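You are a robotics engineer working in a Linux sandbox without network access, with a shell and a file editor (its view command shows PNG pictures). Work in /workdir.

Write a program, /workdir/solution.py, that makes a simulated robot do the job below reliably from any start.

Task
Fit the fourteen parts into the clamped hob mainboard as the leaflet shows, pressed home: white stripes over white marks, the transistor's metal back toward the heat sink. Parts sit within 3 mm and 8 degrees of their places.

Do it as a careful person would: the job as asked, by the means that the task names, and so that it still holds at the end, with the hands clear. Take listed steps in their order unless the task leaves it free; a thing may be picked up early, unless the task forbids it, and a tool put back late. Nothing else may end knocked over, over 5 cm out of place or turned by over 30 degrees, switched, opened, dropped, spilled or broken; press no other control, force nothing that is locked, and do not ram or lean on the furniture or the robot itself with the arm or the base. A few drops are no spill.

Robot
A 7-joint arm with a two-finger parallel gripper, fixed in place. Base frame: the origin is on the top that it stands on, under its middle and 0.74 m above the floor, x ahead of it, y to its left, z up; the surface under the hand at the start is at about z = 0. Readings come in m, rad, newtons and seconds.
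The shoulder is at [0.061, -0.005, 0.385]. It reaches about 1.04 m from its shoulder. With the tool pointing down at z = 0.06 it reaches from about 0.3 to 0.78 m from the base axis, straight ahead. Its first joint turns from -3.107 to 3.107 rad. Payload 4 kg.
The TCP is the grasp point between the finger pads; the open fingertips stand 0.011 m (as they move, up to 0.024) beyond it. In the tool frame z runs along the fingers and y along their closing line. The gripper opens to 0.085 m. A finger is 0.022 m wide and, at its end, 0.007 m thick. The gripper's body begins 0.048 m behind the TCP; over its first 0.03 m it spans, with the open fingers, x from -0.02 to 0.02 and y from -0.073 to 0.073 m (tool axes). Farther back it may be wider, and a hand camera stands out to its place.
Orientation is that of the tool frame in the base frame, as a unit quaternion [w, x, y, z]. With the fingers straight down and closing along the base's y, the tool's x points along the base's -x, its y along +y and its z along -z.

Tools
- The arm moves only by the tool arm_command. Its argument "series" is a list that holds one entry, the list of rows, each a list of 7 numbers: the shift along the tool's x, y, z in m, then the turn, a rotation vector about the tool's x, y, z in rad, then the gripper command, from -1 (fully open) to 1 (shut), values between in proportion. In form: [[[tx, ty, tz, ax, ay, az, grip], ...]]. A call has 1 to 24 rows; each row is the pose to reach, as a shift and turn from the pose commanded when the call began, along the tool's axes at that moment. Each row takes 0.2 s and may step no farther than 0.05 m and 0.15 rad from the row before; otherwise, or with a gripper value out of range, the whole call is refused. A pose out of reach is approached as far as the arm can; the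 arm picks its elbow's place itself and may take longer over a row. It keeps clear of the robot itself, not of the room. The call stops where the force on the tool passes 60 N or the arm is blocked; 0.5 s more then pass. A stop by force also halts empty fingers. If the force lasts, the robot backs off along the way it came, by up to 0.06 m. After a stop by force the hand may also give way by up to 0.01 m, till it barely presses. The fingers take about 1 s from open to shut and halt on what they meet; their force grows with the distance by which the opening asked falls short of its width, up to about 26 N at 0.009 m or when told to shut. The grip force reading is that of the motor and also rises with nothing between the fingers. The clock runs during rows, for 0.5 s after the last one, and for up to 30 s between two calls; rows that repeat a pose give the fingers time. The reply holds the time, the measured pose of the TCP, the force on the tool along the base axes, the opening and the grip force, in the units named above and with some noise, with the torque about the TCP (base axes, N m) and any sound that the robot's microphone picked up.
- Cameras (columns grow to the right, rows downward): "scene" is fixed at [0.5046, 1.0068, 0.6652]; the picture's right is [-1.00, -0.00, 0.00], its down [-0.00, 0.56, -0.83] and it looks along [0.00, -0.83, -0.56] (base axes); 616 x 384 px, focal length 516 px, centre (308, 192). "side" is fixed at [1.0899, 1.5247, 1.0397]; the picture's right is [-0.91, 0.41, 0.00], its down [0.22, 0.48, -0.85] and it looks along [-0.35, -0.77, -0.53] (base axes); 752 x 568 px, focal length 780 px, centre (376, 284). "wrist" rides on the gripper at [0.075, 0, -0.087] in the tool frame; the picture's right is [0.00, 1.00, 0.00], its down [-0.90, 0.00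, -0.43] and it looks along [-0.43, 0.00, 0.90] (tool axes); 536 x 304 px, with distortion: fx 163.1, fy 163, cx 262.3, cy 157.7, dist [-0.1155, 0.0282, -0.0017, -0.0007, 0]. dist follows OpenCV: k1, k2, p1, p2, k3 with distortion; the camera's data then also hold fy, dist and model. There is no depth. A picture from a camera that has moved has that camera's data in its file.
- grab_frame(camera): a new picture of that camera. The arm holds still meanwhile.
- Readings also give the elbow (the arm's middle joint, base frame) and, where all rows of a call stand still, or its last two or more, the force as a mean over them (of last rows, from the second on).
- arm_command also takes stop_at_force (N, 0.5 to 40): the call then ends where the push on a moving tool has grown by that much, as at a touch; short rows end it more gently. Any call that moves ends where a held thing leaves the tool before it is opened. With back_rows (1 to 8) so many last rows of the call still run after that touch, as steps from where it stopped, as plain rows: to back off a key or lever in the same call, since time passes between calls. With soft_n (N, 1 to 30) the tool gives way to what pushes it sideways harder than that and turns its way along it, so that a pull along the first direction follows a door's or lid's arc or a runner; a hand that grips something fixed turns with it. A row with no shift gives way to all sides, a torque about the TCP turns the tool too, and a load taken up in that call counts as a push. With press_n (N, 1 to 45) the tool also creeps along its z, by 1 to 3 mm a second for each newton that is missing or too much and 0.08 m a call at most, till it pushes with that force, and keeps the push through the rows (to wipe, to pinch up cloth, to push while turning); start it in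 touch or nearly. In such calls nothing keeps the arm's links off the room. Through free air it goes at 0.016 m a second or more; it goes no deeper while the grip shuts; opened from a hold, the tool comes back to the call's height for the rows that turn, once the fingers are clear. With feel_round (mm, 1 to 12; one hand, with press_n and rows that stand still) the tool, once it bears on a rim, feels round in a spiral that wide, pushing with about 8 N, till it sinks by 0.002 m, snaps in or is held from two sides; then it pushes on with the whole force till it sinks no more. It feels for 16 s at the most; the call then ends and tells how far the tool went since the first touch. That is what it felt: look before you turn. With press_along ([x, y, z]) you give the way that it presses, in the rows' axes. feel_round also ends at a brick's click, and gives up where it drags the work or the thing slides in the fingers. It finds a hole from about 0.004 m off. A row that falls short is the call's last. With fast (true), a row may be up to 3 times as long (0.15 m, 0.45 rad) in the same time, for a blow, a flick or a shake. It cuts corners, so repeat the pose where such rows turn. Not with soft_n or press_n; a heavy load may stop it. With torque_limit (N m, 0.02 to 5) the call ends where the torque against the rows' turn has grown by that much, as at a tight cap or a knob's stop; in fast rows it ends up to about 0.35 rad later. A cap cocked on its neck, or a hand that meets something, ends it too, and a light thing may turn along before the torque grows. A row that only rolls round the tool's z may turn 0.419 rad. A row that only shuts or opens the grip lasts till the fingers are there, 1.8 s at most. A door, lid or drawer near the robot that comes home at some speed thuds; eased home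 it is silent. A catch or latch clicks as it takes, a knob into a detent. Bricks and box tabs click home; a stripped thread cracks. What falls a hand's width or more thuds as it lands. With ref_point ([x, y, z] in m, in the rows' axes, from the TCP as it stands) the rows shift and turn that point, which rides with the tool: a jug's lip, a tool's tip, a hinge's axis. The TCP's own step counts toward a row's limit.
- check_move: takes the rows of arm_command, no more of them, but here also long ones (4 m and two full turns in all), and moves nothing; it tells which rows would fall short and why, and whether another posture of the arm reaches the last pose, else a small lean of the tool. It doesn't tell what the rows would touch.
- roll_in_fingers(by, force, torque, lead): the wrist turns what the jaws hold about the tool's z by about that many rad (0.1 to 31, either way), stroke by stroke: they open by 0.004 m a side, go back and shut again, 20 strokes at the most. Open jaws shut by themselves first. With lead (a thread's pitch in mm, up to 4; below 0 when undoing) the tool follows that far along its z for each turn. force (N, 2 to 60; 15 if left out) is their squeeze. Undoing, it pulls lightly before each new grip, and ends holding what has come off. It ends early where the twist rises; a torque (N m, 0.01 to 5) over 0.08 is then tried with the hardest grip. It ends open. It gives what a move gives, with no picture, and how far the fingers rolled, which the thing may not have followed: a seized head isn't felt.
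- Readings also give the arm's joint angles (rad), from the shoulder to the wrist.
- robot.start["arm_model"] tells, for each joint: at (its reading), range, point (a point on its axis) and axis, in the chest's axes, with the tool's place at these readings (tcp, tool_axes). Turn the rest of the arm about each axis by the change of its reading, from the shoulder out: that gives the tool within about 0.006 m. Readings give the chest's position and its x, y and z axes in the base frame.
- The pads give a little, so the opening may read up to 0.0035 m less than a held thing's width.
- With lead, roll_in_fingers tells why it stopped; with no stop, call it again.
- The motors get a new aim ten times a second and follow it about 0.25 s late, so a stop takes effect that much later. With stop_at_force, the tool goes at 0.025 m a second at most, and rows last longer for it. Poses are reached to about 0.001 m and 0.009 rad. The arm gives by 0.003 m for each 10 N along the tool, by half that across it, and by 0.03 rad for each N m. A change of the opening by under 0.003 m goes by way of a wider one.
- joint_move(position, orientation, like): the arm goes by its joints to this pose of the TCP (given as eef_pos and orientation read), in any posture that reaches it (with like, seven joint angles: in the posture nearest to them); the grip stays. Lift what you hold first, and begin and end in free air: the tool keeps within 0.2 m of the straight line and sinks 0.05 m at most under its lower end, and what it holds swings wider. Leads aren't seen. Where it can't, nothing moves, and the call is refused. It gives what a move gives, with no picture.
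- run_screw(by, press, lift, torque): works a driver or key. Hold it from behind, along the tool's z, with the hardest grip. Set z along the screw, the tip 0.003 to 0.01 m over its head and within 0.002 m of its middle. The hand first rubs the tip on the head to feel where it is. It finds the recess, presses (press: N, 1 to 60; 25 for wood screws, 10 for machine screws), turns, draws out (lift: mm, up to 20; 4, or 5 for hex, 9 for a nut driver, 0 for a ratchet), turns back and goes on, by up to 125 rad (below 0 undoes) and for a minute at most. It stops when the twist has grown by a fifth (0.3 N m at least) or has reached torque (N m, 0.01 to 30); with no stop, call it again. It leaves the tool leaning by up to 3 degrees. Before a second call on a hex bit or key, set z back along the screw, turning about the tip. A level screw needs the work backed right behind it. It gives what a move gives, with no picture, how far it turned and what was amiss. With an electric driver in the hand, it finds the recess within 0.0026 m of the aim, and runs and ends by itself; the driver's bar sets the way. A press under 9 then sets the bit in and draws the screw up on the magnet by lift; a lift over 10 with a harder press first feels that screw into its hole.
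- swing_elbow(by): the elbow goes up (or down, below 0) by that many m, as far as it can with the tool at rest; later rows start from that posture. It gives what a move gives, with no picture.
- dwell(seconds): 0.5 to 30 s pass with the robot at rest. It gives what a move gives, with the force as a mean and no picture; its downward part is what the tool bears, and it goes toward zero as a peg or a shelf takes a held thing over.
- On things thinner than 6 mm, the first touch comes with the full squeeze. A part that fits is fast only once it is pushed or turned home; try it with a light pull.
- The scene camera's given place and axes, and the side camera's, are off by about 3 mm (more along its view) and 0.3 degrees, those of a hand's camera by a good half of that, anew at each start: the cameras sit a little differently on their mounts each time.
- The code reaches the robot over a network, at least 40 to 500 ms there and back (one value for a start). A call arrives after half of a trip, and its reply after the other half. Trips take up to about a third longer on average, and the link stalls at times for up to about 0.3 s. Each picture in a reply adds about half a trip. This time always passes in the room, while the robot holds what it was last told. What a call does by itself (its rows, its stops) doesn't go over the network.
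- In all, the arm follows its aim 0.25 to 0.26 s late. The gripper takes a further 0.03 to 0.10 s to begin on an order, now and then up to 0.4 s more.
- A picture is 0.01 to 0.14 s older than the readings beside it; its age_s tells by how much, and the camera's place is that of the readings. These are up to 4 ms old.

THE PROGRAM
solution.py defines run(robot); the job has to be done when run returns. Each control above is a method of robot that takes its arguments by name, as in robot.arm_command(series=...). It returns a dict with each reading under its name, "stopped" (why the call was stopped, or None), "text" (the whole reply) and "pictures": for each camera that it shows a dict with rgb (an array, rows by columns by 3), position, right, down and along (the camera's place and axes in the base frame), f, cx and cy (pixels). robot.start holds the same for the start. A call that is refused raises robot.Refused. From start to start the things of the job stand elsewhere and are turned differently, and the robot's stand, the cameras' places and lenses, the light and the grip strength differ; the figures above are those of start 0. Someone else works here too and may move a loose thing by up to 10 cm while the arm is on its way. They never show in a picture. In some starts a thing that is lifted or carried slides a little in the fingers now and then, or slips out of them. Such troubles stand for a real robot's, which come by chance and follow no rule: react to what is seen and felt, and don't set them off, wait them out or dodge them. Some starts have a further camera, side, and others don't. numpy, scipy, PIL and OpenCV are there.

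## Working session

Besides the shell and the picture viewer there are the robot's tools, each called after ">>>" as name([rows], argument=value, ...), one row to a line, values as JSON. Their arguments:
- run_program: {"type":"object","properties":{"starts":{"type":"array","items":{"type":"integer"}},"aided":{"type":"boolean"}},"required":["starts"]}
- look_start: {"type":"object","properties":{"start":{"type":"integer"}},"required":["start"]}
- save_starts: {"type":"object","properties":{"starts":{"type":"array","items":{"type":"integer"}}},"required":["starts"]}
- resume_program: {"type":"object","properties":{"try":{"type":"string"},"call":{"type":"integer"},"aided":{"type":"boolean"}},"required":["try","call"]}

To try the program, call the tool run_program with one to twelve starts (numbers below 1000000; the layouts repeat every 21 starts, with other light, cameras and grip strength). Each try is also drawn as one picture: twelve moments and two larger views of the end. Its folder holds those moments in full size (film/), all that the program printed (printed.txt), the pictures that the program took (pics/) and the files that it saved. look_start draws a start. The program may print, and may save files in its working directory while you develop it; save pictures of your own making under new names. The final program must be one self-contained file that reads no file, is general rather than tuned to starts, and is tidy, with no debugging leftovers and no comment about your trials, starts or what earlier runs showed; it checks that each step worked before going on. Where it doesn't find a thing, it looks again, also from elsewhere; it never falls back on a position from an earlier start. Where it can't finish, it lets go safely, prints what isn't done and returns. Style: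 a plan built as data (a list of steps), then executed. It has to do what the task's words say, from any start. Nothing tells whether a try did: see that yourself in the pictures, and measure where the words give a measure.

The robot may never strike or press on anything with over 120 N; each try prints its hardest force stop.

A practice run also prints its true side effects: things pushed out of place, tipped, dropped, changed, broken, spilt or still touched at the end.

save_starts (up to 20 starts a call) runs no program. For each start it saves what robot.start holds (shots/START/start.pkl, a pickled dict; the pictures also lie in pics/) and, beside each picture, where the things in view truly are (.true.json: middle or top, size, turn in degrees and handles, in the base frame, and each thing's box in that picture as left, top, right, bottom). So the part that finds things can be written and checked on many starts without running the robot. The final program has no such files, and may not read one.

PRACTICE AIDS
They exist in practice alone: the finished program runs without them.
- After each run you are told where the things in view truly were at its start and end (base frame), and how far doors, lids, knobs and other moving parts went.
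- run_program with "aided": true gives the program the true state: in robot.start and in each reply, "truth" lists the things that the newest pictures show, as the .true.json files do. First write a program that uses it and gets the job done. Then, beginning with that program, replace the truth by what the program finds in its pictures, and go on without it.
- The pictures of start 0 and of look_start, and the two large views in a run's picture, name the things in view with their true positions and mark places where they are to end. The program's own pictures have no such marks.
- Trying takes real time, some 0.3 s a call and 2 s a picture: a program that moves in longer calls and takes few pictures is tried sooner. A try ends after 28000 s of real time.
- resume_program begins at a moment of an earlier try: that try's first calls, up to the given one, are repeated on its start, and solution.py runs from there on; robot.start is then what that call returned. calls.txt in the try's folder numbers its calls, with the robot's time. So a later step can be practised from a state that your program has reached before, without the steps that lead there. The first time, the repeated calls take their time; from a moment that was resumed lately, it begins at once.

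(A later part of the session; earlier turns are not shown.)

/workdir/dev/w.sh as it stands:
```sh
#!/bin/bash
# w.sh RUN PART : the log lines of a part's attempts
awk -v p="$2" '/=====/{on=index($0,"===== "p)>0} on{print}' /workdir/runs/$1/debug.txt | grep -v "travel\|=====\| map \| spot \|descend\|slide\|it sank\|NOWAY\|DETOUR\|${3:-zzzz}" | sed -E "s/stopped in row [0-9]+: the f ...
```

```bash
cd /workdir && cat src/i_job.py
```

```text
# ---------------------------------------------------------------- the job

CLOSE = (0.065, 0.08, 0.1, 0.125, 0.16, 0.2, 0.26)
CALIBRATION_VIEWS = (  # the hand's quarter turns, the place along the board, the sideways slant and the distance
    (0, 0.04, 0.0, 0.095), (1, -0.04, 0.4, 0.15), (1, -0.04, 0.0, 0.1), (2, 0.04, 0.0, 0.095), (2, 0.0, 0.4, 0.16),
    (3, -0.04, 0.0, 0.1), (3, 0.04, 0.4, 0.15))
ATTEMPTS = 20
SURVEYS = 10
LIGHT_PUSH = 2.5
SLIDE = 18 * MM  # a held part may have slid this far down in the fingers
STRETCH = 0.0017  # by this share the arm's reach grows when it pushes down
UPRIGHT = 2.5 * DEG
TOLERATED_LEAN = 8 * DEG
LOW_PART = 8 * MM  # beside a lower part the fingertips go right down to what it lies on


class Trouble(Exception):
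    pass


class Job:
    def __init__(self, robot):
        self.robot, self.arm, self.scene = robot, Arm(robot), Scene()
        self.gains, self.mount, self.surveys, self.searches = np.ones(3), np.zeros(6), 0, 0
        self.overview, self.close_ups, self.hover = [], [], 0.0
        self.camera = inverse(self.arm.pose) @ Picture(robot.start['pictures']['wrist'], self.gains).pose

    # ---- getting about

    def bumped(self):
        """Tells whether the hand has met something unknown; it then backs off, and keeps clear of that place."""
        arm, force = self.arm, np.array(self.arm.reply['force'])
        if np.linalg.norm(force) < 8:
            return False
        x, y, z = arm.pose[:3, 3] + np.cross(force, arm.reply['wrist_torque']) / (force @ force)
        debug('BUMPED', force, x, y, z)
        if not self.holding():
            self.scene.clutter.append((frame(at=(x, y, 0)), np.array([0.015, 0.015, min(z + 0.03, 0.1)])))
        arm.ease_off()
        arm.rise(0.05)
        return True

    def go(self, goal, obstacles, opening=None, load=(), onward=()):
        """Take the tool to the goal, if need be by way of an easy pose high up; tells whether it is there."""
        arm = self.arm
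        there = travel(arm, goal, obstacles, opening, load, onward)
        if not there and not arm.stopped and arm.kinematics.postures(goal):
            azimuth, *_, roll = arm.kinematics.bearing(arm.aim)
            easy = max((arm.kinematics.pose([np.clip(azimuth, -2.6, 2.6), 0.42, 0.34, 0, 0, roll + by]) for by in (0, 0.7, -0.7)),
                       key=arm.kinematics.ease)
            debug('REGROUP')
            if not travel(arm, easy, obstacles, None, load) and not arm.stopped:
                debug('STUCK')
                arm.rise(easy[2, 3] - arm.aim[2, 3])
                arm.jump(easy, arm.kinematics.postures(easy)[0][1])
            there = not arm.stopped and travel(arm, goal, obstacles, opening, load, onward)
        return not self.bumped() and there

    def approach(self, goal, obstacles, opening=None, load=()):
        """Bring the tool to rest straight above the goal, clear of everything; gives its height over the goal in mm."""
        arm = self.arm
        points = np.vstack([HAND, finger_points(arm.width if opening is None else opening), np.reshape(load, (-1, 3))])
        hover = obstacles.above(goal, points, 10 * MM)
        self.hover = hover[2, 3]
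        if self.hover > 0.4 or not self.go(hover, obstacles, opening, load, [goal]):
            raise Trouble(arm.stopped or 'the arm finds no way there')
        return (self.hover - goal[2, 3]) / MM

    def descend(self, goal, point, heights, force=3):
        """Bring this point of the tool down to these heights over its goal in turn; tells whether nothing was met."""
        for height in heights:
            if not self.arm.steer(shifted(goal, Z * height * MM), point, step=4 * MM, stop_at_force=force):
                return False
        return True

    def ascend(self, beyond=0.0):
        """Go back up to the height of the last approach."""
        self.arm.rise(self.hover + beyond - self.arm.aim[2, 3])

    # ---- looking

    def picture(self, balance=False):
        data = self.robot.grab_frame(camera='wrist')['pictures']['wrist']
        self.gains = white_balance(data['rgb']) if balance else self.gains
        return tag(Picture(data, self.gains, Thing(hand_solids(self.arm.width), self.arm.pose)).mounted(self.mount), self)

    def look(self, target, direction, radius, distances, cover=0.0, balance=False, heading=0 * X):
        """A picture of this place in a list, or none; all that is lower than the cover counts as in the way."""
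        obstacles = self.scene.obstacles()
        obstacles.table += cover
        goal = viewpoint(self.arm, self.camera, target, unit(direction), radius, distances, obstacles, heading)
        if goal is not None and self.go(goal, obstacles, LOOK_OPENING):
            return [self.picture(balance)]
        debug('NO VIEW' if goal is None else 'NO TRAVEL', target, direction, self.arm.stopped)
        if self.arm.stopped:
            self.arm.rise(0.03)
        return []

    def find_board(self):
        scene, arm = self.scene, self.arm
        data = self.robot.start['pictures']['scene']
        guesses = [pose[:3, 3] for vote, pose in boards_in(Picture(data, white_balance(data['rgb'])), (0.1, 0), 1.6) if vote > 0.55]
        guesses += [arm.kinematics.pose([azimuth, 0.38, 0, 0, 0, 0])[:3, 3] for azimuth in (0, -0.8, -1.6, 0.8, 1.6)]
        arm.rise(0.34 - arm.aim[2, 3])
        for place in guesses:
            for picture in self.look(place, Z, 0.13, (0.45,), 0.28, balance=True):
                vote, pose = boards_in(picture, place, 0.8)[0]
                debug('board', round(vote, 2), pose[:3, 3])
                if vote > 0.6:
                    scene.board.pose = pose
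                    scene.tall.append(Thing([block('any', 3000, 100, 0, 900, y=300)], scene.floor()))
                    return
        raise Trouble('the board is not to be seen')

    def map_table(self):
        """From high up, find the leaflet, the wall and the foam blocks, and look along the table beyond them."""
        scene, self.overview = self.scene, []

        def look_over(places):
            for place in places:
                self.overview += self.look(place, Z, 0.13, (0.42, 0.48), 0.05 if self.surveys else 0.28)

        for places in (((-0.42, 0.05), (0, 0), (0.42, 0.05)), ((0.38, 0.25), (0.3, -0.15), (-0.3, -0.15), (-0.38, 0.25))):
            look_over(apply(scene.floor(), (u, v, 0)) for u, v in places)
            if scene.map_out(self.overview):
                break
        if len(scene.tall) < 3:
            raise Trouble('the table is not to be seen')
        look_over(filter(scene.on_table, apply(scene.floor(), [0.58 * X, -0.58 * X])))

    def measure_board(self):
        """Find the board's exact place and the camera's mounting error from the holes."""
        scene, holes = self.scene, np.vstack([part.pins + part.seat for part in self.scene.parts])
        for swerve in (0, 1.0, 2.0):
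            pictures = self.look(scene.board.pose[:3, 3], Z, 0.09, (0.22, 0.26, 0.3), 0.05)
            for vote, pose in boards_in(pictures[0], scene.board.pose[:3, 3], 0.4)[:1] if pictures else ():
                scene.board.pose = pose if vote > 0.6 else scene.board.pose
            first = unit(self.arm.pose[:3, 0] * (1, 1, 0))
            for quarter, u, slant, distance in CALIBRATION_VIEWS:
                heading = turn((swerve + quarter * 90 * DEG) * Z) @ first
                pictures += self.look(apply(scene.board.pose, (u, 0, 0)), Z + slant * np.cross(Z, heading), 0.3 * distance,
                                      distance * np.array([1, 1.2, 1.5]), 0.05, heading=heading)
            if len(pictures) > 2:
                board, mount, share = calibrate(pictures, scene.board.pose, holes)
                debug('CAL', board[:3, 3], mount * 1000, share)
                if share > 0.45:
                    scene.board.pose, self.mount, self.close_ups = board, mount, [picture.mounted(mount) for picture in pictures]
                    return
        raise Trouble("the board's holes are not to be seen")

    def survey(self):
        """Look the table over and find all loose parts anew."""
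        scene, pictures = self.scene, list(self.close_ups)
        if self.surveys == SURVEYS:
            return
        if self.surveys:
            self.map_table()
            pictures = [picture for side in (1, -1) for picture in
                        self.look(scene.board.pose[:3, 3], Z + 0.4 * side * turn(self.surveys * Z) @ X, 0.09, (0.18, 0.22, 0.27), 0.05)]
        du, dv, lower = ((0, 0, 0), (0.05, 0.04, 0.04), (-0.05, -0.04, 0.04))[self.surveys % 3]
        self.surveys += 1
        for u, v in ((-0.14, -0.16), (-0.4, -0.16), (-0.4, 0.16), (-0.14, 0.08), (0.14, 0.08), (0.4, 0.16), (0.42, -0.08), (0.14, -0.12)):
            place = apply(scene.floor(), (u + du, v + dv, 0.01))
            pictures += self.look(place, Z, 0.07, np.array([0.21, 0.26, 0.33]) - lower, UNSEEN_HEIGHT * (self.surveys == 1))
        for foam in scene.foams:
            front = turn(0.5 * np.sign(du) * Z) @ -scene.board.pose[:3, 1]
            pictures += self.look(foam.pose[:3, 3], Z + 0.9 * front, 0.07, (0.16, 0.2, 0.25), 0.05)
        everything = [picture.mounted(self.mount) for picture in self.overview] + pictures
        scene.map_out(everything)
        for part in scene.loose():
            part.lose()
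        scene.spot(pictures, scene.loose())
        scene.find_clutter(everything)
        if self.surveys == 1:
            scene.foreign = list(scene.clutter)
        note('survey', self, None, self.overview + pictures)
        debug('   errors', [(part.name, truth_text(scene, part, part.pose)[:28]) for part in scene.parts if part.pose is not None and truth_off(scene, part) > 0.008])
        debug('SURVEY', self.arm.reply['time'], len(pictures), [part.name for part in scene.parts if part.pose is None], len(scene.clutter))

    def search(self, part):
        """Look for a lost part round where it was last, each time from other sides, or else all over the table."""
        if part.lost_at is None:
            self.survey()
        else:
            place, pictures = np.r_[part.lost_at[:2], BOARD_TOP], []
            self.searches += 1
            for lean in (Z, *tube_skin(0.5, [1], 3) @ turn(self.searches * Z)):
                pictures += self.look(place, lean, 0.09, (0.18, 0.22, 0.27), 0.05)
            self.scene.spot(pictures, [part], 0.22, place, (0.4, 0.4), (5, 14, 23, 32) if part.handled else (5,))
            note('search', self, part, pictures)
        if part.pose is None:
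            raise Trouble('it is not to be seen')

    def inspect(self, part):
        """Find the part's exact pose from close by, and correct those of its neighbours."""
        scene, pictures, guess = self.scene, [], None
        if part.pose is None:
            self.search(part)
        side = unit(part.pose[:3, 1 if part.shape != 'rod' and abs(part.pose[2, 2]) > 0.7 else 2] * (1, 1, 0))
        side = np.cross(Z, part.pose[:3, 0]) if part.shape == 'rod' else side
        for directions in ((Z, side, -side), (np.cross(Z, side), np.cross(side, Z))):
            for direction in directions:
                pictures += self.look(apply(part.pose, part.middle), direction + 0.8 * Z, part.radius, CLOSE)
            for _ in range(2):
                place = apply(part.pose, part.middle)
                guess = scene.judge(part, place, pictures, 5)
                if guess is None or guess.fit < 0.12:
                    break
                part.pose = guess.pose
                if np.linalg.norm(apply(part.pose, part.middle) - place) < 8 * MM:
                    break
            debug('inspect', part.name, len(pictures), guess and (round(guess.fit, 2), round(guess.match, 2), round(guess.lead, 3), guess.leaning, pose_text(scene, part, guess.pose), truth_text(scene, part, guess.pose)))
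            note('inspect', self, part, pictures)
            if guess is None or guess.fit < 0.12 or guess.match > 0.4 and guess.lead > part.lead and len(pictures) > 2:
                break
        place = apply(part.pose, part.middle)
        tracked = part.handled and part.lost_at is None
        if guess is None or min(guess.fit, guess.match) < 0.21 * part.plainness \
                or guess.match < 0.45 and not tracked and scene.mistaken(part, guess, pictures):
            part.lose(place if part.lost_at is None else None)
            part.missed.append(place)
            raise Trouble('it is not where it seemed to be')
        scene.confirm(part)
        doubtful = [other for other in scene.loose() if other is not part and (other.pose is None or gap(other.pose, part.pose)[0] < 0.13)]
        for other in scene.loose_near(part.pose, part, 0.06):
            better = scene.judge(other, apply(other.pose, other.middle), pictures, 3)
            if better and better.fit > 0.3:
                other.pose, doubtful = better.pose, [rest for rest in doubtful if rest is not other]
        before = [other.pose for other in doubtful]
        scene.spot(pictures, doubtful, 0.33, place, (0.14, 0.14))
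        [debug('RELOCATED', other.name, pose_text(scene, other, other.pose), truth_text(scene, other, other.pose)) for other, pose in zip(doubtful, before) if other.pose is not pose]
        return guess

    # ---- handling

    def pick(self, part, move):
        """Take the part up; gives its pose in the tool's frame."""
        arm, grip, goal = self.arm, move.grip, move.source @ move.grip.hand
        opening, tips = min(grip.width + 2 * move.play, STROKE), Z * fingertip(grip.width)
        heights, closing = apply(move.source, part.hull)[:, 2], part.pose[:3, :3] @ grip.hand[:3, 1]
        depth = heights.max() - apply(goal, tips)[2]
        entry = shifted(goal, -depth * closing[2] * closing * (1, 1, 0))  # the fingers go in along a tilted part's faces
        height = self.approach(entry, self.scene.obstacles(), opening)
        match = self.scene.match(part, part.pose, [self.picture()])
        debug('hover', match, arm.width, opening)
        part.doubted = match is not None and match < 0.05 and not part.doubted
        if part.doubted:
            raise Trouble('it has been moved')
        part.fumbles += 1
        slanting = gap(entry, goal)[0] > 2 * MM
        if self.descend(entry, tips, [min(height - 5, depth / MM) if slanting else height - 5]):
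            self.descend(goal, tips, (3, 0))
        if arm.pose[2, 3] > goal[2, 3] + 3 * MM:
            debug('early', (arm.pose[:3, 3] - goal[:3, 3]) * 1000, arm.force)
            self.ascend()
            raise Trouble('the fingers met something')
        if not arm.stopped and np.linalg.norm(arm.miss(goal, tips)) > 0.6 * MM:
            self.descend(goal, tips, [0])
        if np.ptp(heights) < LOW_PART:
            if not arm.stopped:
                arm.move(shifted(arm.aim, -3.5 * MM * Z), step=0.5 * MM, stop_at_force=2)
            arm.ease_off()
        arm.open_to(0, wait=1)
        arm.snapped, part.handled = False, True
        off = inverse(goal) @ arm.pose
< truncated lines 268-294 >
...   self.arm.rise(0.02)
            raise Trouble('it slipped out of the fingers')

    def let_go(self, play):
        arm = self.arm
        arm.ease_off(LIGHT_PUSH if arm.snapped else 0.5)
        arm.open_to(min(arm.width + 2 * play + MM, STROKE))
        self.ascend(3 * MM)

    def set_down(self, part, held, move):
        goal = self.carry(part, held, move.goal)
        if self.descend(goal, apply(held, part.middle), [2], 2):
            self.arm.move(shifted(self.arm.aim, -12 * MM * Z), step=MM, rest=0, stop_at_force=2)
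        debug('down', (self.arm.pose[:3, 3] - goal[:3, 3]) * 1000, self.arm.force, self.arm.stopped)
        part.pose = self.arm.pose @ held
        self.let_go(PLAY)

    def lay_down(self, part):
        """Lower the held part onto whatever is under it."""
        arm = self.arm
        self.hover = arm.aim[2, 3]
        arm.move(shifted(arm.aim, -self.hover * Z), step=4 * MM, rest=0, stop_at_force=2)
        part.lose(arm.pose[:3, 3])
        self.let_go(PLAY)

    def slide(self, way, reach):
        """Slide the pins lightly over the board for this far; tells 'sank' or 'held' if that befalls them first."""
        arm = self.arm
        start, level = arm.pose[:3, 3] @ way, arm.pose[2, 3]
        for _ in range(4 + int(reach / MM)):
            arm.press(LIGHT_PUSH, 4, 1.1 * MM * way)
            level = max(level, arm.pose[2, 3])
            debug('  slide', (-arm.miss(*self.dbg[:2]) * 1000 @ self.dbg[2]).round(1), (arm.force @ self.dbg[2]).round(1), arm.reply['wrist_torque'][2])
            if arm.snapped or level - arm.pose[2, 3] > 0.9 * MM:
                return 'sank'
            if arm.pose[:3, 3] @ way - start > reach:
                break
            if -arm.force @ way > 1.6 + 0.45 * arm.force[2]:
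                return 'held'
        return None

    def caught(self, across, rim):
        """Press on the pins; tells whether they snap home, or stand under this height and are held from both sides."""
        arm = self.arm
        for _ in range(3):
            arm.ease_off(LIGHT_PUSH)
            if arm.snapped or arm.press(9):
                return True
            debug('pressed', (-arm.miss(*self.dbg[:2]) * 1000 @ self.dbg[2]).round(1), (arm.force @ self.dbg[2]).round(1), arm.reply['wrist_torque'][2], arm.snapped)
            low = arm.pose[2, 3] < rim
            arm.ease_off(LIGHT_PUSH)
            felt = self.slide(across, 1.8 * MM)
            if felt == 'held':
                felt = self.slide(-across, 1.9 * MM)
            if felt != 'sank':
                return felt == 'held' and low
        return False

    def feel_holes(self, home, pins, firm):
        """Set the pins down where their holes should be, and feel round for them; tells whether they are in."""
        arm, across = self.arm, unit(home[:3, 1] * (1, 1, 0))
        ahead = np.cross(Z, across)
        self.dbg = home, pins, np.c_[across, ahead, Z]
        if self.descend(home, pins, (max(-arm.miss(home, pins)[2] / MM, 13), 9)):
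            arm.move(shifted(arm.aim, -10 * MM * Z), step=0.7 * MM, rest=0, stop_at_force=2.5)
        debug('touch', (-arm.miss(*self.dbg[:2]) * 1000 @ self.dbg[2]).round(1), bool(arm.stopped))
        rim = arm.pose[2, 3] + max(arm.miss(home, pins)[2] + 7.3 * MM, -MM)
        if firm and (arm.press(9) or arm.press(12, 3, feel_round=4)):
            debug('firm', (-arm.miss(*self.dbg[:2]) * 1000 @ self.dbg[2]).round(1), arm.reply['text'].split('time:')[0][:150])
            return True
        if self.caught(across, rim):
            return True
        for place in (0 * ahead, 4 * MM * ahead, -4 * MM * ahead):
            way = (arm.miss(home, pins) + place) * (1, 1, 0)
            if self.slide(unit(way), np.linalg.norm(way) - 0.5 * MM) and self.caught(across, rim):
                return True
        return False

    def touch_top(self, part, pose):
        """Lower the shut fingertips onto the part at or over this pose; gives the tool's pose for it and the point that bears."""
        arm = self.arm
        home, tip = Planner(self.scene, arm.kinematics, part).pressing(pose, arm.aim)
        height = self.approach(home, self.scene.obstacles(), 0)
        if self.descend(home, tip, (height, -arm.miss(home, tip)[2] / MM - 6)):
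            arm.move(shifted(arm.aim, Z * arm.miss(home, tip)[2]), step=MM, rest=0, stop_at_force=2.5)
        debug('top touch', (-arm.miss(home, tip) * 1000).round(1), bool(arm.stopped), round(np.arccos(-home[2, 2]) / DEG))
        return home, tip

    def push_home(self, part, seat):
        """Press the part that stands in its holes or on its clips home with the shut fingertips."""
        arm = self.arm
        home, tip = self.touch_top(part, seat)
        centring = seat[:3, 0] * (seat[:3, 0] @ ((seat - part.pose)[:3, 3] - STRETCH * home[:3, 3]))
        for force, options in ((10, {'shift': centring}), (14, {'feel_round': 1.5}), (22, {}), (30, {})) if arm.stopped else ():
            if not arm.snapped and arm.miss(home, tip)[2] < MM:
                arm.press(force, **options)
                debug('top press', force, (-arm.miss(home, tip) * 1000).round(1), arm.force, arm.snapped)
        self.ascend()

    def straighten(self, part):
        """A slim can may lean in its holes; as long as it does, bear on its top and draw that back."""
        arm, seat = self.arm, part.pose
        for tries_left in (3, 2, 1, 0) if part.fitted else ():
            lean = self.scene.lean(part, [picture for side in (1, -1, 0) for picture in
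                                          self.look(apply(seat, part.middle), 0.8 * Z + side * seat[:3, 1], part.radius, CLOSE)])
            debug('LEAN', part.name, lean and round(lean / DEG), truth_text(self.scene, part, seat))
            if lean is not None and abs(lean) < (UPRIGHT if tries_left else TOLERATED_LEAN):
                return
            if lean is None or not tries_left:
                raise Trouble(f'the {part.name} is not seen to stand upright')
            offset = seat[:3, 0] * lean * (part.size[2] + PIN)
            home, tip = self.touch_top(part, shifted(seat, offset - 2 * MM * Z))
            goal = shifted(home, -offset - 0.7 * MM * unit(offset))
            for _ in range(5 * bool(arm.stopped)):
                arm.press(8, 5, seat[:3, 0] * np.clip(arm.miss(goal, tip) @ seat[:3, 0], -2 * MM, 2 * MM))
                debug('  draw', (arm.miss(goal, tip) @ seat[:3, :3] * 1000).round(1), (arm.force @ seat[:3, :3]).round(1), truth_text(self.scene, part, seat))
            self.ascend()

    def finish(self, part, seat):
        """Press the released part home unless it has snapped in already."""
        if not self.arm.snapped:
            self.push_home(part, seat)
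        if not self.arm.snapped:
            raise Trouble('it did not snap home')
        part.pose, part.fitted = seat, True

    def plug_in(self, part, held, move):
        """Feel the pins into their holes and press the part home."""
        arm, seat, pins = self.arm, move.goal, apply(held, -PIN * Z)
        home = self.carry(part, held, seat)
        inhand(self, part, held)
        if not self.feel_holes(home, pins, move.grip.hold > 2.2 and part.shape != 'can'):
            arm.ease_off()
            self.ascend(3 * MM)
            inhand(self, part, held)
            raise Trouble('the pins do not find their holes')
        part.pose = shifted(seat, Z * PIN * (not arm.snapped))
        self.let_go(TIGHT_PLAY)
        self.finish(part, seat)

    def clip_in(self, part, held, move):
        """Lay the fuse on its clips and press it in."""
        arm, over = self.arm, move.goal
        goal = self.carry(part, held, over)
        if self.descend(goal, apply(held, part.middle), (7, 4, 3)):
            arm.move(shifted(arm.aim, -8 * MM * Z), step=MM, rest=0, stop_at_force=2)
        debug('on clips', (arm.pose[:3, 3] - goal[:3, 3]) * 1000, arm.force)
        part.pose = shifted(over, (arm.pose - goal)[:3, 3] * (1, 1, 0) - 2 * MM * Z)
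        self.let_go(TIGHT_PLAY)
        self.finish(part, shifted(self.scene.seats(part)[0], 2 * MM * Z))

    def transfer(self, part, move, finish):
        """Pick the part up and finish with it; if that fails, it goes back to where it was."""
        origin = part.pose
        debug('move', part.name, finish.__name__, round(move.score, 1), round(move.grip.hold, 1), move.grip.width, move.play, (move.grip.hand[:3, :3]).round(1)[:, 1:].T.tolist(), pose_text(self.scene, part, move.goal))
        part.failed.append(move.grip.hand[:3, :3])
        held = self.pick(part, move)
        try:
            finish(part, held, move)
        except Trouble:
            if self.holding():
                self.set_down(part, held, replace(move, goal=origin))
            raise
        finally:
            if self.holding():
                self.lay_down(part)
        part.failed.pop()

    def work_loose(self, part, inward):
        """A part that sticks in a foam block's edge would lift the block; tip it slowly over onto the block instead."""
        arm = self.arm
        side = max((X, -X, Y, -Y), key=lambda side: part.pose[:3, :3] @ side @ inward)
        inward, width = unit(part.pose[:3, :3] @ side * (1, 1, 0)), abs(np.cross(Z, side) @ part.size)
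        pivot = np.r_[apply(part.pose, part.middle)[:2], FOAM_TOP + MM] + inward * abs(side @ part.size) / 2
        axis, corner = np.cross(Z, inward), np.array([-PAD / 2, 0, fingertip(width)])
        R = turn(13 * DEG * axis) @ np.stack([-inward, axis, -Z], 1)
        for deeper in (1, 4, 8, 10):
            goal = frame(R, pivot + 3 * MM * Z + deeper * MM * inward - R @ corner)
            height = self.approach(goal, self.scene.obstacles(), width + 2 * PLAY + MM)
            if self.descend(goal, corner, (height, 4, 0)):
                arm.open_to(0, wait=1)
                for _ in range(4 * (abs(arm.width - width) < 3 * MM)):
                    poses = [turned(arm.aim, angle * DEG * axis, pivot) for angle in np.linspace(0, 8, 22)]
                    arm.follow(poses, press_n=5, press_along=(-arm.aim[2, :3]).tolist())
                    debug('tipping', TRUTH.get(TN[part.name]), arm.reply['wrist_torque'])
            self.let_go(PLAY)
        part.pose = turned(part.pose, 90 * DEG * axis, pivot)

    def nudge(self, part):
        """Push a part that is hemmed in gently toward more room."""
        arm, part.fumbles = self.arm, 0
        push = Planner(self.scene, arm.kinematics, part).pushing()
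        if push is None:
            raise Trouble('the fingers find no hold on it')
        start, shift = push
        debug('nudge', part.name, pose_text(self.scene, part, part.pose), shift @ self.scene.board.pose[:3, :3] * 1000, start[2, 3] - fingertip(0))
        part.failed.append(part.pose[:3, :3].T @ start[:3, :3])
        height = self.approach(start, self.scene.obstacles(), 0)
        self.descend(start, Z * fingertip(0), (height, 3, 0))
        origin = arm.pose[:3, 3]
        arm.move(shifted(arm.aim, shift), step=4 * MM, stop_at_force=6)
        part.pose = shifted(part.pose, 0.85 * (arm.pose[:3, 3] - origin) * (1, 1, 0))
        debug('nudged', (arm.pose[:3, 3] - origin) * 1000, arm.force)
        arm.move(shifted(arm.aim, -3 * MM * unit(shift)), rest=0)
        self.ascend(0.01)

    def set_aside(self, part, on_side=False):
        move = Planner(self.scene, self.arm.kinematics, part).staging(on_side)
        if move:
            self.transfer(part, move, self.set_down)
            part.failed = []
            part.rested.append(move.goal[2, :3])
        return move is not None

    def in_the_way(self, part):
        """The loose parts near this one's seat, and those on the board that would be hemmed in later."""
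        scene = self.scene
        strays = [other for other in scene.loose() if other is not part and scene.on_board(other) and len(other.failed) < 2]
        return scene.loose_near(scene.seats(part)[0], part, 14 * MM) + strays

    def advance(self, part):
        """Bring the part one move nearer to being fitted."""
        scene, seat = self.scene, self.scene.seats(part)[0]
        for other in self.in_the_way(part)[:1]:
            self.inspect(other)
            if other in self.in_the_way(part) and self.set_aside(other):
                return
        guess = self.inspect(part)
        if (inward := scene.edge_holding(part)) is not None:
            return self.work_loose(part, inward)
        if part.fumbles > 1 and not scene.in_foam(part):
            return self.nudge(part)
        blind = part.shape == 'can' and part.pose[2, 2] > 0.9 and guess.lead < 0.02
        askew = guess.leaning and (abs(part.pose[2, 0]) > 0.1 or part.shape == 'can')
        planner = Planner(scene, self.arm.kinematics, part)
        moves = [] if askew or blind else planner.fittings(part.pose, planner.obstacles)
        unsure = scene.on_board(part) and guess.lead < 2 * part.lead or len(part.failed) % 3 == 2 and not scene.in_foam(part)
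        if (unsure or not moves or moves[0].score < 6) and self.set_aside(part, blind):
            return
        if moves:
            return self.transfer(part, moves[0], self.clip_in if part.shape == 'rod' else self.plug_in)
        for other in scene.loose_near(part.pose, part, 0.05) + scene.loose_near(seat, part, 0.05):
            self.inspect(other)
            if self.set_aside(other):
                return
        self.nudge(part)

    def fit(self, part):
        troubles = 0
        for _ in range(ATTEMPTS):
            if part.fitted:
                return
            debug('=====', part.name, self.arm.reply['time'])
            try:
                self.advance(part)
            except Exception as trouble:
                print(f'{part.name}: {trouble}; trying again')
                debug('TROUBLE', trouble, '' if isinstance(trouble, Trouble) else traceback.format_exc())
                troubles += 1
                if troubles % 4 == 0:
                    self.survey()
        if not part.fitted:
            raise Trouble(f'the {part.name} is not fitted')

    def withdraw(self):
        self.arm.rise(0.16 - self.arm.aim[2, 3])


def run(robot):
    job = Job(robot)
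    parts = job.scene.parts
    plan = [  # each step with the part that it acts on; one that resists gets a second turn after the others
        (job.find_board,), (job.map_table,), (job.measure_board,), (job.survey,),
        *[(job.fit, part) for part in parts + parts],
        *[(job.straighten, part) for part in parts if part.slim],
    ]
    for action, *arguments in plan:
        try:
            action(*arguments)
        except Exception as trouble:
            print(f'Not done: {trouble}')
            debug('NOT DONE', trouble, '' if isinstance(trouble, Trouble) else traceback.format_exc())
            if not arguments:
                break
    job.withdraw()
    missing = [part.name for part in parts if not part.fitted]
    print('Not fitted: ' + ', '.join(missing) if missing else 'All fourteen parts are fitted.')
```

```bash
cd /workdir && ls runs/029_start126 runs/030_start126 && cat /tmp/en.py | head -40; dev/w.sh 030_start126 buzzer | cut -c1-220 | head -70
```

```text
runs/029_start126:
calls.txt
film
film.png
pics
printed.txt
solution.py

runs/030_start126:
calls.txt
debug.txt
film
film.png
log.pkl
pics
printed.txt
solution.py
import sys
__name__='x'
exec(open('/tmp/fu.py').read())
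for run in sorted(glob.glob('/workdir/runs/%s*'%sys.argv[1])):
    L,N=pickle.load(open(run+'/log.pkl','rb')); end={t['name']:t for n,k,r in L for t in r.get('truth',[])}
    B,res=boardfit({k:t for k,t in end.items() if t['tilt']<8 and t['centre'][2]>0.0235}); out=[]
    for p in PARTS:
        t=end[TN[p.name]]; e=(apply(inverse(B),t['centre'])-p.seat-p.centre-(0.004*Z if p.name=='fuse' else 0))*1000
        dy=(t['yaw']-np.arctan2(B[1,0],B[0,0])/DEG+90)%(360 if p.turns==(0,) else 180)-90
        if np.linalg.norm(e)>1.4 or abs(dy)>2 or (t['tilt']>1 and p.name!='fuse') or p.name=='fuse': out.append((p.name,e.round(1).tolist(),round(dy),t['tilt']))
    print(run[-12:],out[:3])
#10 inspect 3 (0,-0.93,0.006,False,at [215.7,90,8] up [-0.65,0.76,0] yaw 17,ERR [18.5,-195,-20] dyaw 15 tilt 89/90)
#10 !! it is not where it seemed to be 
#27 inspect 3 (0.34,0.53,0.074,False,at [91.1,-60.4,28] up [0.08,-1,0] yaw -177,ERR [-0.1,-1.2,0] dyaw 180 tilt 89/90)
#27 move plug_in 8.3 1.6 0.016 0.004 [[1,0.1,0],[0,0.5,-0.9]] at [93,-42,27] up [0,0,1] yaw 180
#30 hover 0.526 0.024 0.024
#34 shut 0.015 0.016 [-0.162 -0.384 0.149] [-0.18 -0.06 -0.07]
#38 inhand [0.3 0.1 0.3] dyaw 5 tilt 0 toolz [ 0. 0.5 -0.9] match 0.690
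#41 touch [0.2 0.4 7.1] True
#43 pressed [0.8 0.1 5.8] [-0.3 -0. 7.5] -0.09 False
#62 top touch [ 0.3 -0.1 4.8] True 0
#63 top press 10 [ 0.2 -0.4 -0.1] [-0.45 0.14 7.21] True
```

```bash
cd /workdir && sed -n 262,298p src/i_job.py; cat src/b_parts.py
```

```text
            if not arm.stopped:
                arm.move(shifted(arm.aim, -3.5 * MM * Z), step=0.5 * MM, stop_at_force=2)
            arm.ease_off()
        arm.open_to(0, wait=1)
        arm.snapped, part.handled = False, True
        off = inverse(goal) @ arm.pose
        debug('shut', arm.width, grip.width, off[:3, 3] * 1000, arm.force)
        if not -3.5 * MM - PIN * abs(grip.hand[2, 1]) < arm.width - grip.width < 3 * MM:
            arm.open_to(max(opening, arm.width + 4 * MM))
            self.ascend()
            raise Trouble('the fingers did not shut on it as they should')
        self.ascend()
        part.fumbles *= arm.width < 1.5 * MM
        return inverse(grip.hand @ frame(turn(turn_vector(off[:3, :3]) * Y), off[:3, 3] * (1, 0, 1)))

    def carry(self, part, held, pose):
        """Bring the held part to rest above this pose; gives the tool's pose for it."""
        self.check_hold(part)
        goal, skin = pose @ inverse(held), apply(held, part.skin)
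        try:
            self.approach(goal, self.scene.obstacles([part]), load=np.vstack([skin, skin - SLIDE * goal[2, :3]]))
        finally:
            self.check_hold(part)
        return goal

    def holding(self):
        return self.arm.grip == 1 and self.arm.width > 1.5 * MM and 'left the tool' not in str(self.arm.stopped)

    def check_hold(self, part):
        if not self.holding():
            part.lose(self.arm.pose[:3, 3])
            self.arm.open_to(LOOK_OPENING)
            self.arm.rise(0.02)
            raise Trouble('it slipped out of the fingers')

    def let_go(self, play):
        arm = self.arm


# ---------------------------------------------------------------- what things look like, in mm

PIN = 6 * MM
BOARD_SIZE = np.array([216, 133]) * MM
BOARD_TOP = 20 * MM
FOAM_SIZE = np.array([190, 146]) * MM
FOAM_TOP = 14 * MM
LEAFLET_FOOT = np.array([420, 193]) * MM
LEAFLET_SLANT = 27 * DEG
SHARP = ('black', 'brown', 'grey', 'white', 'yellow', 'green', 'blue', 'purple', 'mirror')


class Solid:
    """A convex prism of one paint: an outline across one axis, and its ends along that axis."""

    def __init__(self, paint, outline, low, high, axis=2):
        self.paint, self.ends = paint, np.array([low, high]) * MM
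        self.outline = np.array(outline, float) * MM
        self.axes = np.eye(3)[[i for i in range(3) if i != axis] + [axis]]
        self.edges = np.roll(self.outline, -1, 0) - self.outline
        self.out = np.array([unit(edge[::-1] * (1, -1)) for edge in self.edges])
        self.out *= np.sign(self.out[0] @ (self.outline[0] - self.outline.mean(0)))
        self.normals = np.vstack([np.c_[self.out, 0 * self.out[:, 0]], -Z, Z]) @ self.axes
        self.offsets = np.r_[(self.out * self.outline).sum(1), self.ends * (-1, 1)]
        self.corners = np.array([(*corner, end) for corner in self.outline for end in self.ends]) @ self.axes

    def patches(self, step):
        """Small pieces of the faces, and strips along their edges, as rows of middle and normal times area."""
        def spread(low, high):
            count = max(1, round(abs(high - low) / step))
            return low + (high - low) * (np.arange(count) + 0.5) / count

        def rows(flat, heights, normal, area):
            points = np.array([(*point, height) for point in flat for height in heights])
            return np.c_[points @ self.axes, np.tile(normal @ self.axes * area / len(points), (len(points), 1))]

        cap = lattice(*map(spread, self.outline.min(0), self.outline.max(0)))
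        cap = cap[(cap @ self.out.T <= self.offsets[:-2]).all(1)]
        lids, heights, tall = list(zip(self.ends[:, None], (-Z, Z))), spread(*self.ends), np.ptp(self.ends)
        faces, strips = [rows(cap, end, way, cv2.contourArea(np.float32(self.outline))) for end, way in lids], []
        for i, (corner, edge) in enumerate(zip(self.outline, self.edges)):
            length, out = np.linalg.norm(edge), np.r_[self.out[i], 0]
            foot = corner + np.outer(spread(0, length), edge / length)
            faces.append(rows(foot, heights, out, length * tall))
            strips += [rows(foot, end, normal, length * MM) for end, way in lids for normal in (way, out)]
            if self.out[i] @ self.out[i - 1] < 0.8:
                strips += [rows([corner], heights, np.r_[self.out[k], 0], tall * MM) for k in (i, i - 1)]
        return [(self.paint, np.vstack(faces))] + [('edge', np.vstack(strips))] * (self.paint in SHARP)


def block(paint, length, width, low, high, x=0, y=0):
    return Solid(paint, np.array([(-1, -1), (1, -1), (1, 1), (-1, 1)]) * (length / 2, width / 2) + (x, y), low, high)


def arc(radius, start=0, end=337.5, count=16):
    angles = np.linspace(start, end, count) * DEG
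    return radius * np.c_[np.cos(angles), np.sin(angles)]


class Thing:
    """Solids that move together."""

    def __init__(self, solids, pose=None):
        self.solids, self.pose = solids, pose
        self.normals = np.vstack([solid.normals for solid in solids]).astype(np.float32)
        self.offsets = np.concatenate([solid.offsets for solid in solids]).astype(np.float32)
        self.starts = np.cumsum([0] + [len(solid.offsets) for solid in solids[:-1]])
        self.corners = np.vstack([solid.corners for solid in solids])
        self.centre = (self.corners.min(0) + self.corners.max(0)) / 2
        self.radius = np.linalg.norm(self.corners - self.centre, axis=1).max()

    def cast(self, eye, rays):
        """For rays from the eye, in the thing's own frame: how far along each it is met, by each solid."""
        along = self.normals @ rays.T.astype(np.float32) + np.float32(1e-12)
        reach = (self.offsets - self.normals @ eye.astype(np.float32))[:, None] / along
        enter = np.maximum.reduceat(np.where(along < 0, reach, -np.inf), self.starts)
        leave = np.minimum.reduceat(np.where(along < 0, np.inf, reach), self.starts)
        return np.where((enter < leave) & (enter > 0), enter, np.inf)

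    def boxes(self):
        bounds = [(solid.corners.min(0), solid.corners.max(0)) for solid in self.solids]
        return [(self.pose @ frame(at=(low + high) / 2), (high - low) / 2) for low, high in bounds]


class Part(Thing):
    """A part's own frame has its origin under the body's middle, z up and x along the board when it is fitted.

    It may be fitted in any of its turns, may stand on its pins, and must show as plainly as its plainness says."""

    def __init__(self, name, seat, pins, solids, shape='box', turns=(0, 180), stands=False, plainness=1.0):
        self.name, self.shape, self.turns, self.stands, self.plainness = name, shape, turns, stands, plainness
        self.confirmed, self.handled, self.fitted, self.doubted, self.lost_at = False, False, False, False, None
        self.missed, self.failed, self.rested, self.fumbles = [], [], [], 0
        self.lead = 0.03 if turns == (0,) else 0.008
        self.seat = np.r_[np.array(seat) * MM, 0]
        body = np.vstack([solid.corners for solid in solids])
        self.size = np.r_[2 * np.abs(body[:, :2]).max(0), body[:, 2].max()]
        self.middle, self.thin = Z * self.size[2] / 2, shape == 'box' and self.size[1] < 8 * MM
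        self.slim = shape == 'can' and self.size[2] > self.size[0]
        self.flank = min(body[side * body[:, 0] > self.size[0] / 2 - 0.5 * MM, 2].max() for side in (1, -1))
        pins = [np.append(pin, 0)[:2] for pin in pins]
        self.pins = np.array([(*pin, 0) for pin in pins]).reshape(-1, 3) * MM
        super().__init__(solids + [block('pin', 0.6, 0.6, -PIN / MM, -0.5, *pin) for pin in pins])
        self.paints = sorted({'edge', 'sheen'} | {solid.paint for solid in self.solids})
        self.fine, self.coarse = self.surface(self.radius / 14), self.surface(self.radius / 6)
        areas = np.bincount(self.fine[2], np.linalg.norm(self.fine[1], axis=1), len(self.paints))
        weights = {paint: area * (1 if paint == 'black' else 3) for area, paint in zip(areas, self.paints) if paint in PAINTS}
        self.telling = [max(weights, key=weights.get)] + ['metal'] * ('mirror' in self.paints)
        self.hull = self.corners[ConvexHull(self.corners).vertices]
        self.skin = np.vstack([self.coarse[0][::4], self.hull])
        self.rests = self.balances()

    def boxes(self):
        return [(self.pose @ frame(at=self.middle), self.size / 2)]

    def lose(self, place=None):
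        """Forget the pose, but keep the place where the part was last known to be."""
        if self.lost_at is None and self.pose is not None:
            self.lost_at = apply(self.pose, self.middle)
        self.pose, self.lost_at = None, self.lost_at if place is None else place

    def balances(self):
        """The directions in the part's frame that may point up when it lies still on a level surface."""
        planes = ConvexHull(self.hull).equations
        normals, heights = planes[:, :3], -planes[:, :3] @ self.middle - planes[:, 3]
        steady = ((normals * heights[:, None]) @ normals.T - heights < 1e-5).all(1)
        ups = [Z] if self.shape == 'rod' else [Z, -Z, Y, X] if self.shape == 'can' else [Z, -Z]
        for up in -normals[steady][np.argsort(heights[steady])] if self.shape != 'rod' else ():
            if abs(up[2]) < 0.95 and all((turn(angle * DEG * Z) @ up) @ other < 0.9 for angle in self.turns for other in ups[2:]):
                ups.append(up)
        return ups

    def surface(self, step):
        """The middles, the normals times the areas, and the paints' numbers of patches that cover the part."""
        patches = [item for solid in self.solids for item in solid.patches(step)]
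        paints = np.concatenate([[self.paints.index(paint)] * len(rows) for paint, rows in patches])
        points, areas = np.hsplit(np.vstack([rows for _, rows in patches]).astype(np.float32), 2)
        outside = points + 0.02 * MM * areas / np.linalg.norm(areas, axis=1, keepdims=True)
        bare = np.maximum.reduceat(outside @ self.normals.T - self.offsets, self.starts, 1).min(1) > 0
        return points[bare], areas[bare], paints[bare]


def printed_box(paint, length, width, height):
    return [block(paint, length, width, 0, height), block('print', 0.65 * length, 4.5, height - 0.1, height + 0.05)]


def can_capacitor(paint, radius, height):
    stripe = np.vstack([arc(radius + 0.2, 134, 226, 6), arc(0.62 * radius, 226, 134, 2)])
    return [Solid(paint, arc(radius), 0, height), Solid('white', stripe, 4, height + 0.05),
            Solid('any', arc(0.6 * radius), 1, height + 0.1)]


def heat_sink():
    fins = [block(*fin, x) for x in np.linspace(-39.2, 39.2, 13) for fin in (('metal', 1.6, 27.8, 4, 31.9), ('ridge', 0.8, 28, 5, 32))]
    return [block('metal', 80, 28, 0, 5), block('smooth', 76, 24, -0.05, 0.1), *fins]


def parts_list():
    """The parts in the leaflet's order, with their seats on the board."""
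    return [
        Part('heat sink', (-56, 42), (-28, 28), heat_sink(), stands=True, plainness=0.7),
        Part('transistor', (-82, 23), (-5.4, 0, 5.4),
             [block('black', 16, 3.6, 0, 21, y=-0.7), block('mirror', 15.5, 1.4, 0, 20.9, y=1.8),
              block('ridge', 15, 0.6, 20, 21, y=1.8)], turns=(0,)),
        Part('rectifier', (-36, 23), (-12.5, -2.5, 5, 12.5),
             [Solid('brown', [(-15, 0), (15, 0), (15, 20), (-10, 20), (-15, 15)], -2.5, 2.5, 1)], turns=(0,)),
        Part('black capacitor', (80, 42), (-15, 15), printed_box('black', 36, 17, 28)),
        Part('ring choke', (24, 42), (-8, 8),
             [block('black', 26, 14, 0, 3), Solid('copper', arc(16.5) + (0, 19.5), -4.5, 4.5, 1),
              Solid('copper', arc(13.5) + (0, 19.5), -7.9, 7.9, 1), Solid('any', arc(7) + (0, 19.5), -8, 8, 1)],
             'ring', plainness=0.55),
        Part('transformer', (78, 0), ((-6, -6), (6, -6), (-6, 6), (6, 6)),
             [block('black', 17, 17, 0, 2), block('black', 21, 7, 2, 21), block('red', 13.5, 19, 3.5, 18)], stands=True),
        Part('grey capacitor', (20, 0), (-13, 13), printed_box('grey', 32, 19, 30)),
        Part('control card', (-58, -6), (-12, 5, 12),
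             [block('black', 30, 4, 0, 4), block('green', 40, 1.6, 4, 28), block('black', 18, 2, 11, 21, -5, -1.8),
              block('any', 10, 0.4, 9, 23, 11, -1)], turns=(0,)),
        Part('relay', (4, -42), (-6, 6), printed_box('white', 19, 16, 16)),
        Part('yellow capacitor', (-34, -42), (-10.5, 10.5), printed_box('yellow', 27, 13, 22)),
        Part('fuse', (-82, -42), (), [Solid(paint, arc(3.15, 0, 330, 12) + (0, 3.15), low, high, 0) for paint, low, high in
                                      (('metal', -16, -10), ('white', -10, 10), ('metal', 10, 16))], 'rod', plainness=1.4),
        Part('buzzer', (93, -42), (-5, 5), [Solid('black', arc(8), 0, 14), Solid('brass', arc(1.9), 1, 14.05)], 'can'),
        Part('purple can', (64, -42), (-2.5, 2.5), can_capacitor('purple', 6, 21), 'can', turns=(0,)),
        Part('blue can', (36, -42), (-3.75, 3.75), can_capacitor('blue', 7.5, 25), 'can', turns=(0,)),
    ]


def board_solids():
    return [block('slate', 253, 147, -20, -1.5), block('orange', 216, 133, -2, 0),
            *[block('any', 14, 14, -2, 3, x) for x in (-112, 112)], *[block('any', 7, 10, 0, 11, x, -42) for x in (-94, -70)],
            block('white', 9, 18, -1, 0.05, 29, -42), block('white', 8, 16, -1, 0.05, 58, -42)]


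def foam_solids():
    length, width = FOAM_SIZE / MM
    return [block('pink', length, width, -2, 0), block('shade', length + 1, width + 1, -FOAM_TOP / MM, -1)]


def leaflet_solids():
    """A block whose front is the leaflet's slanting face."""
    return [block('any', LEAFLET_FOOT[0] / MM + 4, 174, 0, 302, y=84)]


def stand_solids():
    return [block('any', 220, 360, -5, 105, 20, 45), block('any', 120, 120, 0, 500, 60), block('any', 220, 220, 0, 60)]


def hand_solids(width):
    """Generous bounds of what the hand hides from its camera."""
    tip, inner = fingertip(width) / MM, width / 2 / MM
    fingers = [block('any', length, thick + 1, tip - 40, tip - short, y=side * (inner + back + thick / 2))
               for side in (-1, 1) for length, thick, back, short in ((23, 7, 0, -0.5), (16, 7, 7, 6))]
    return fingers + [Solid('any', [(-inner - 17, tip - 33), (inner + 17, tip - 33), (85, -66), (85, -80), (-85, -80), (-85, -66)],
                            -20, 20, 0)]
```

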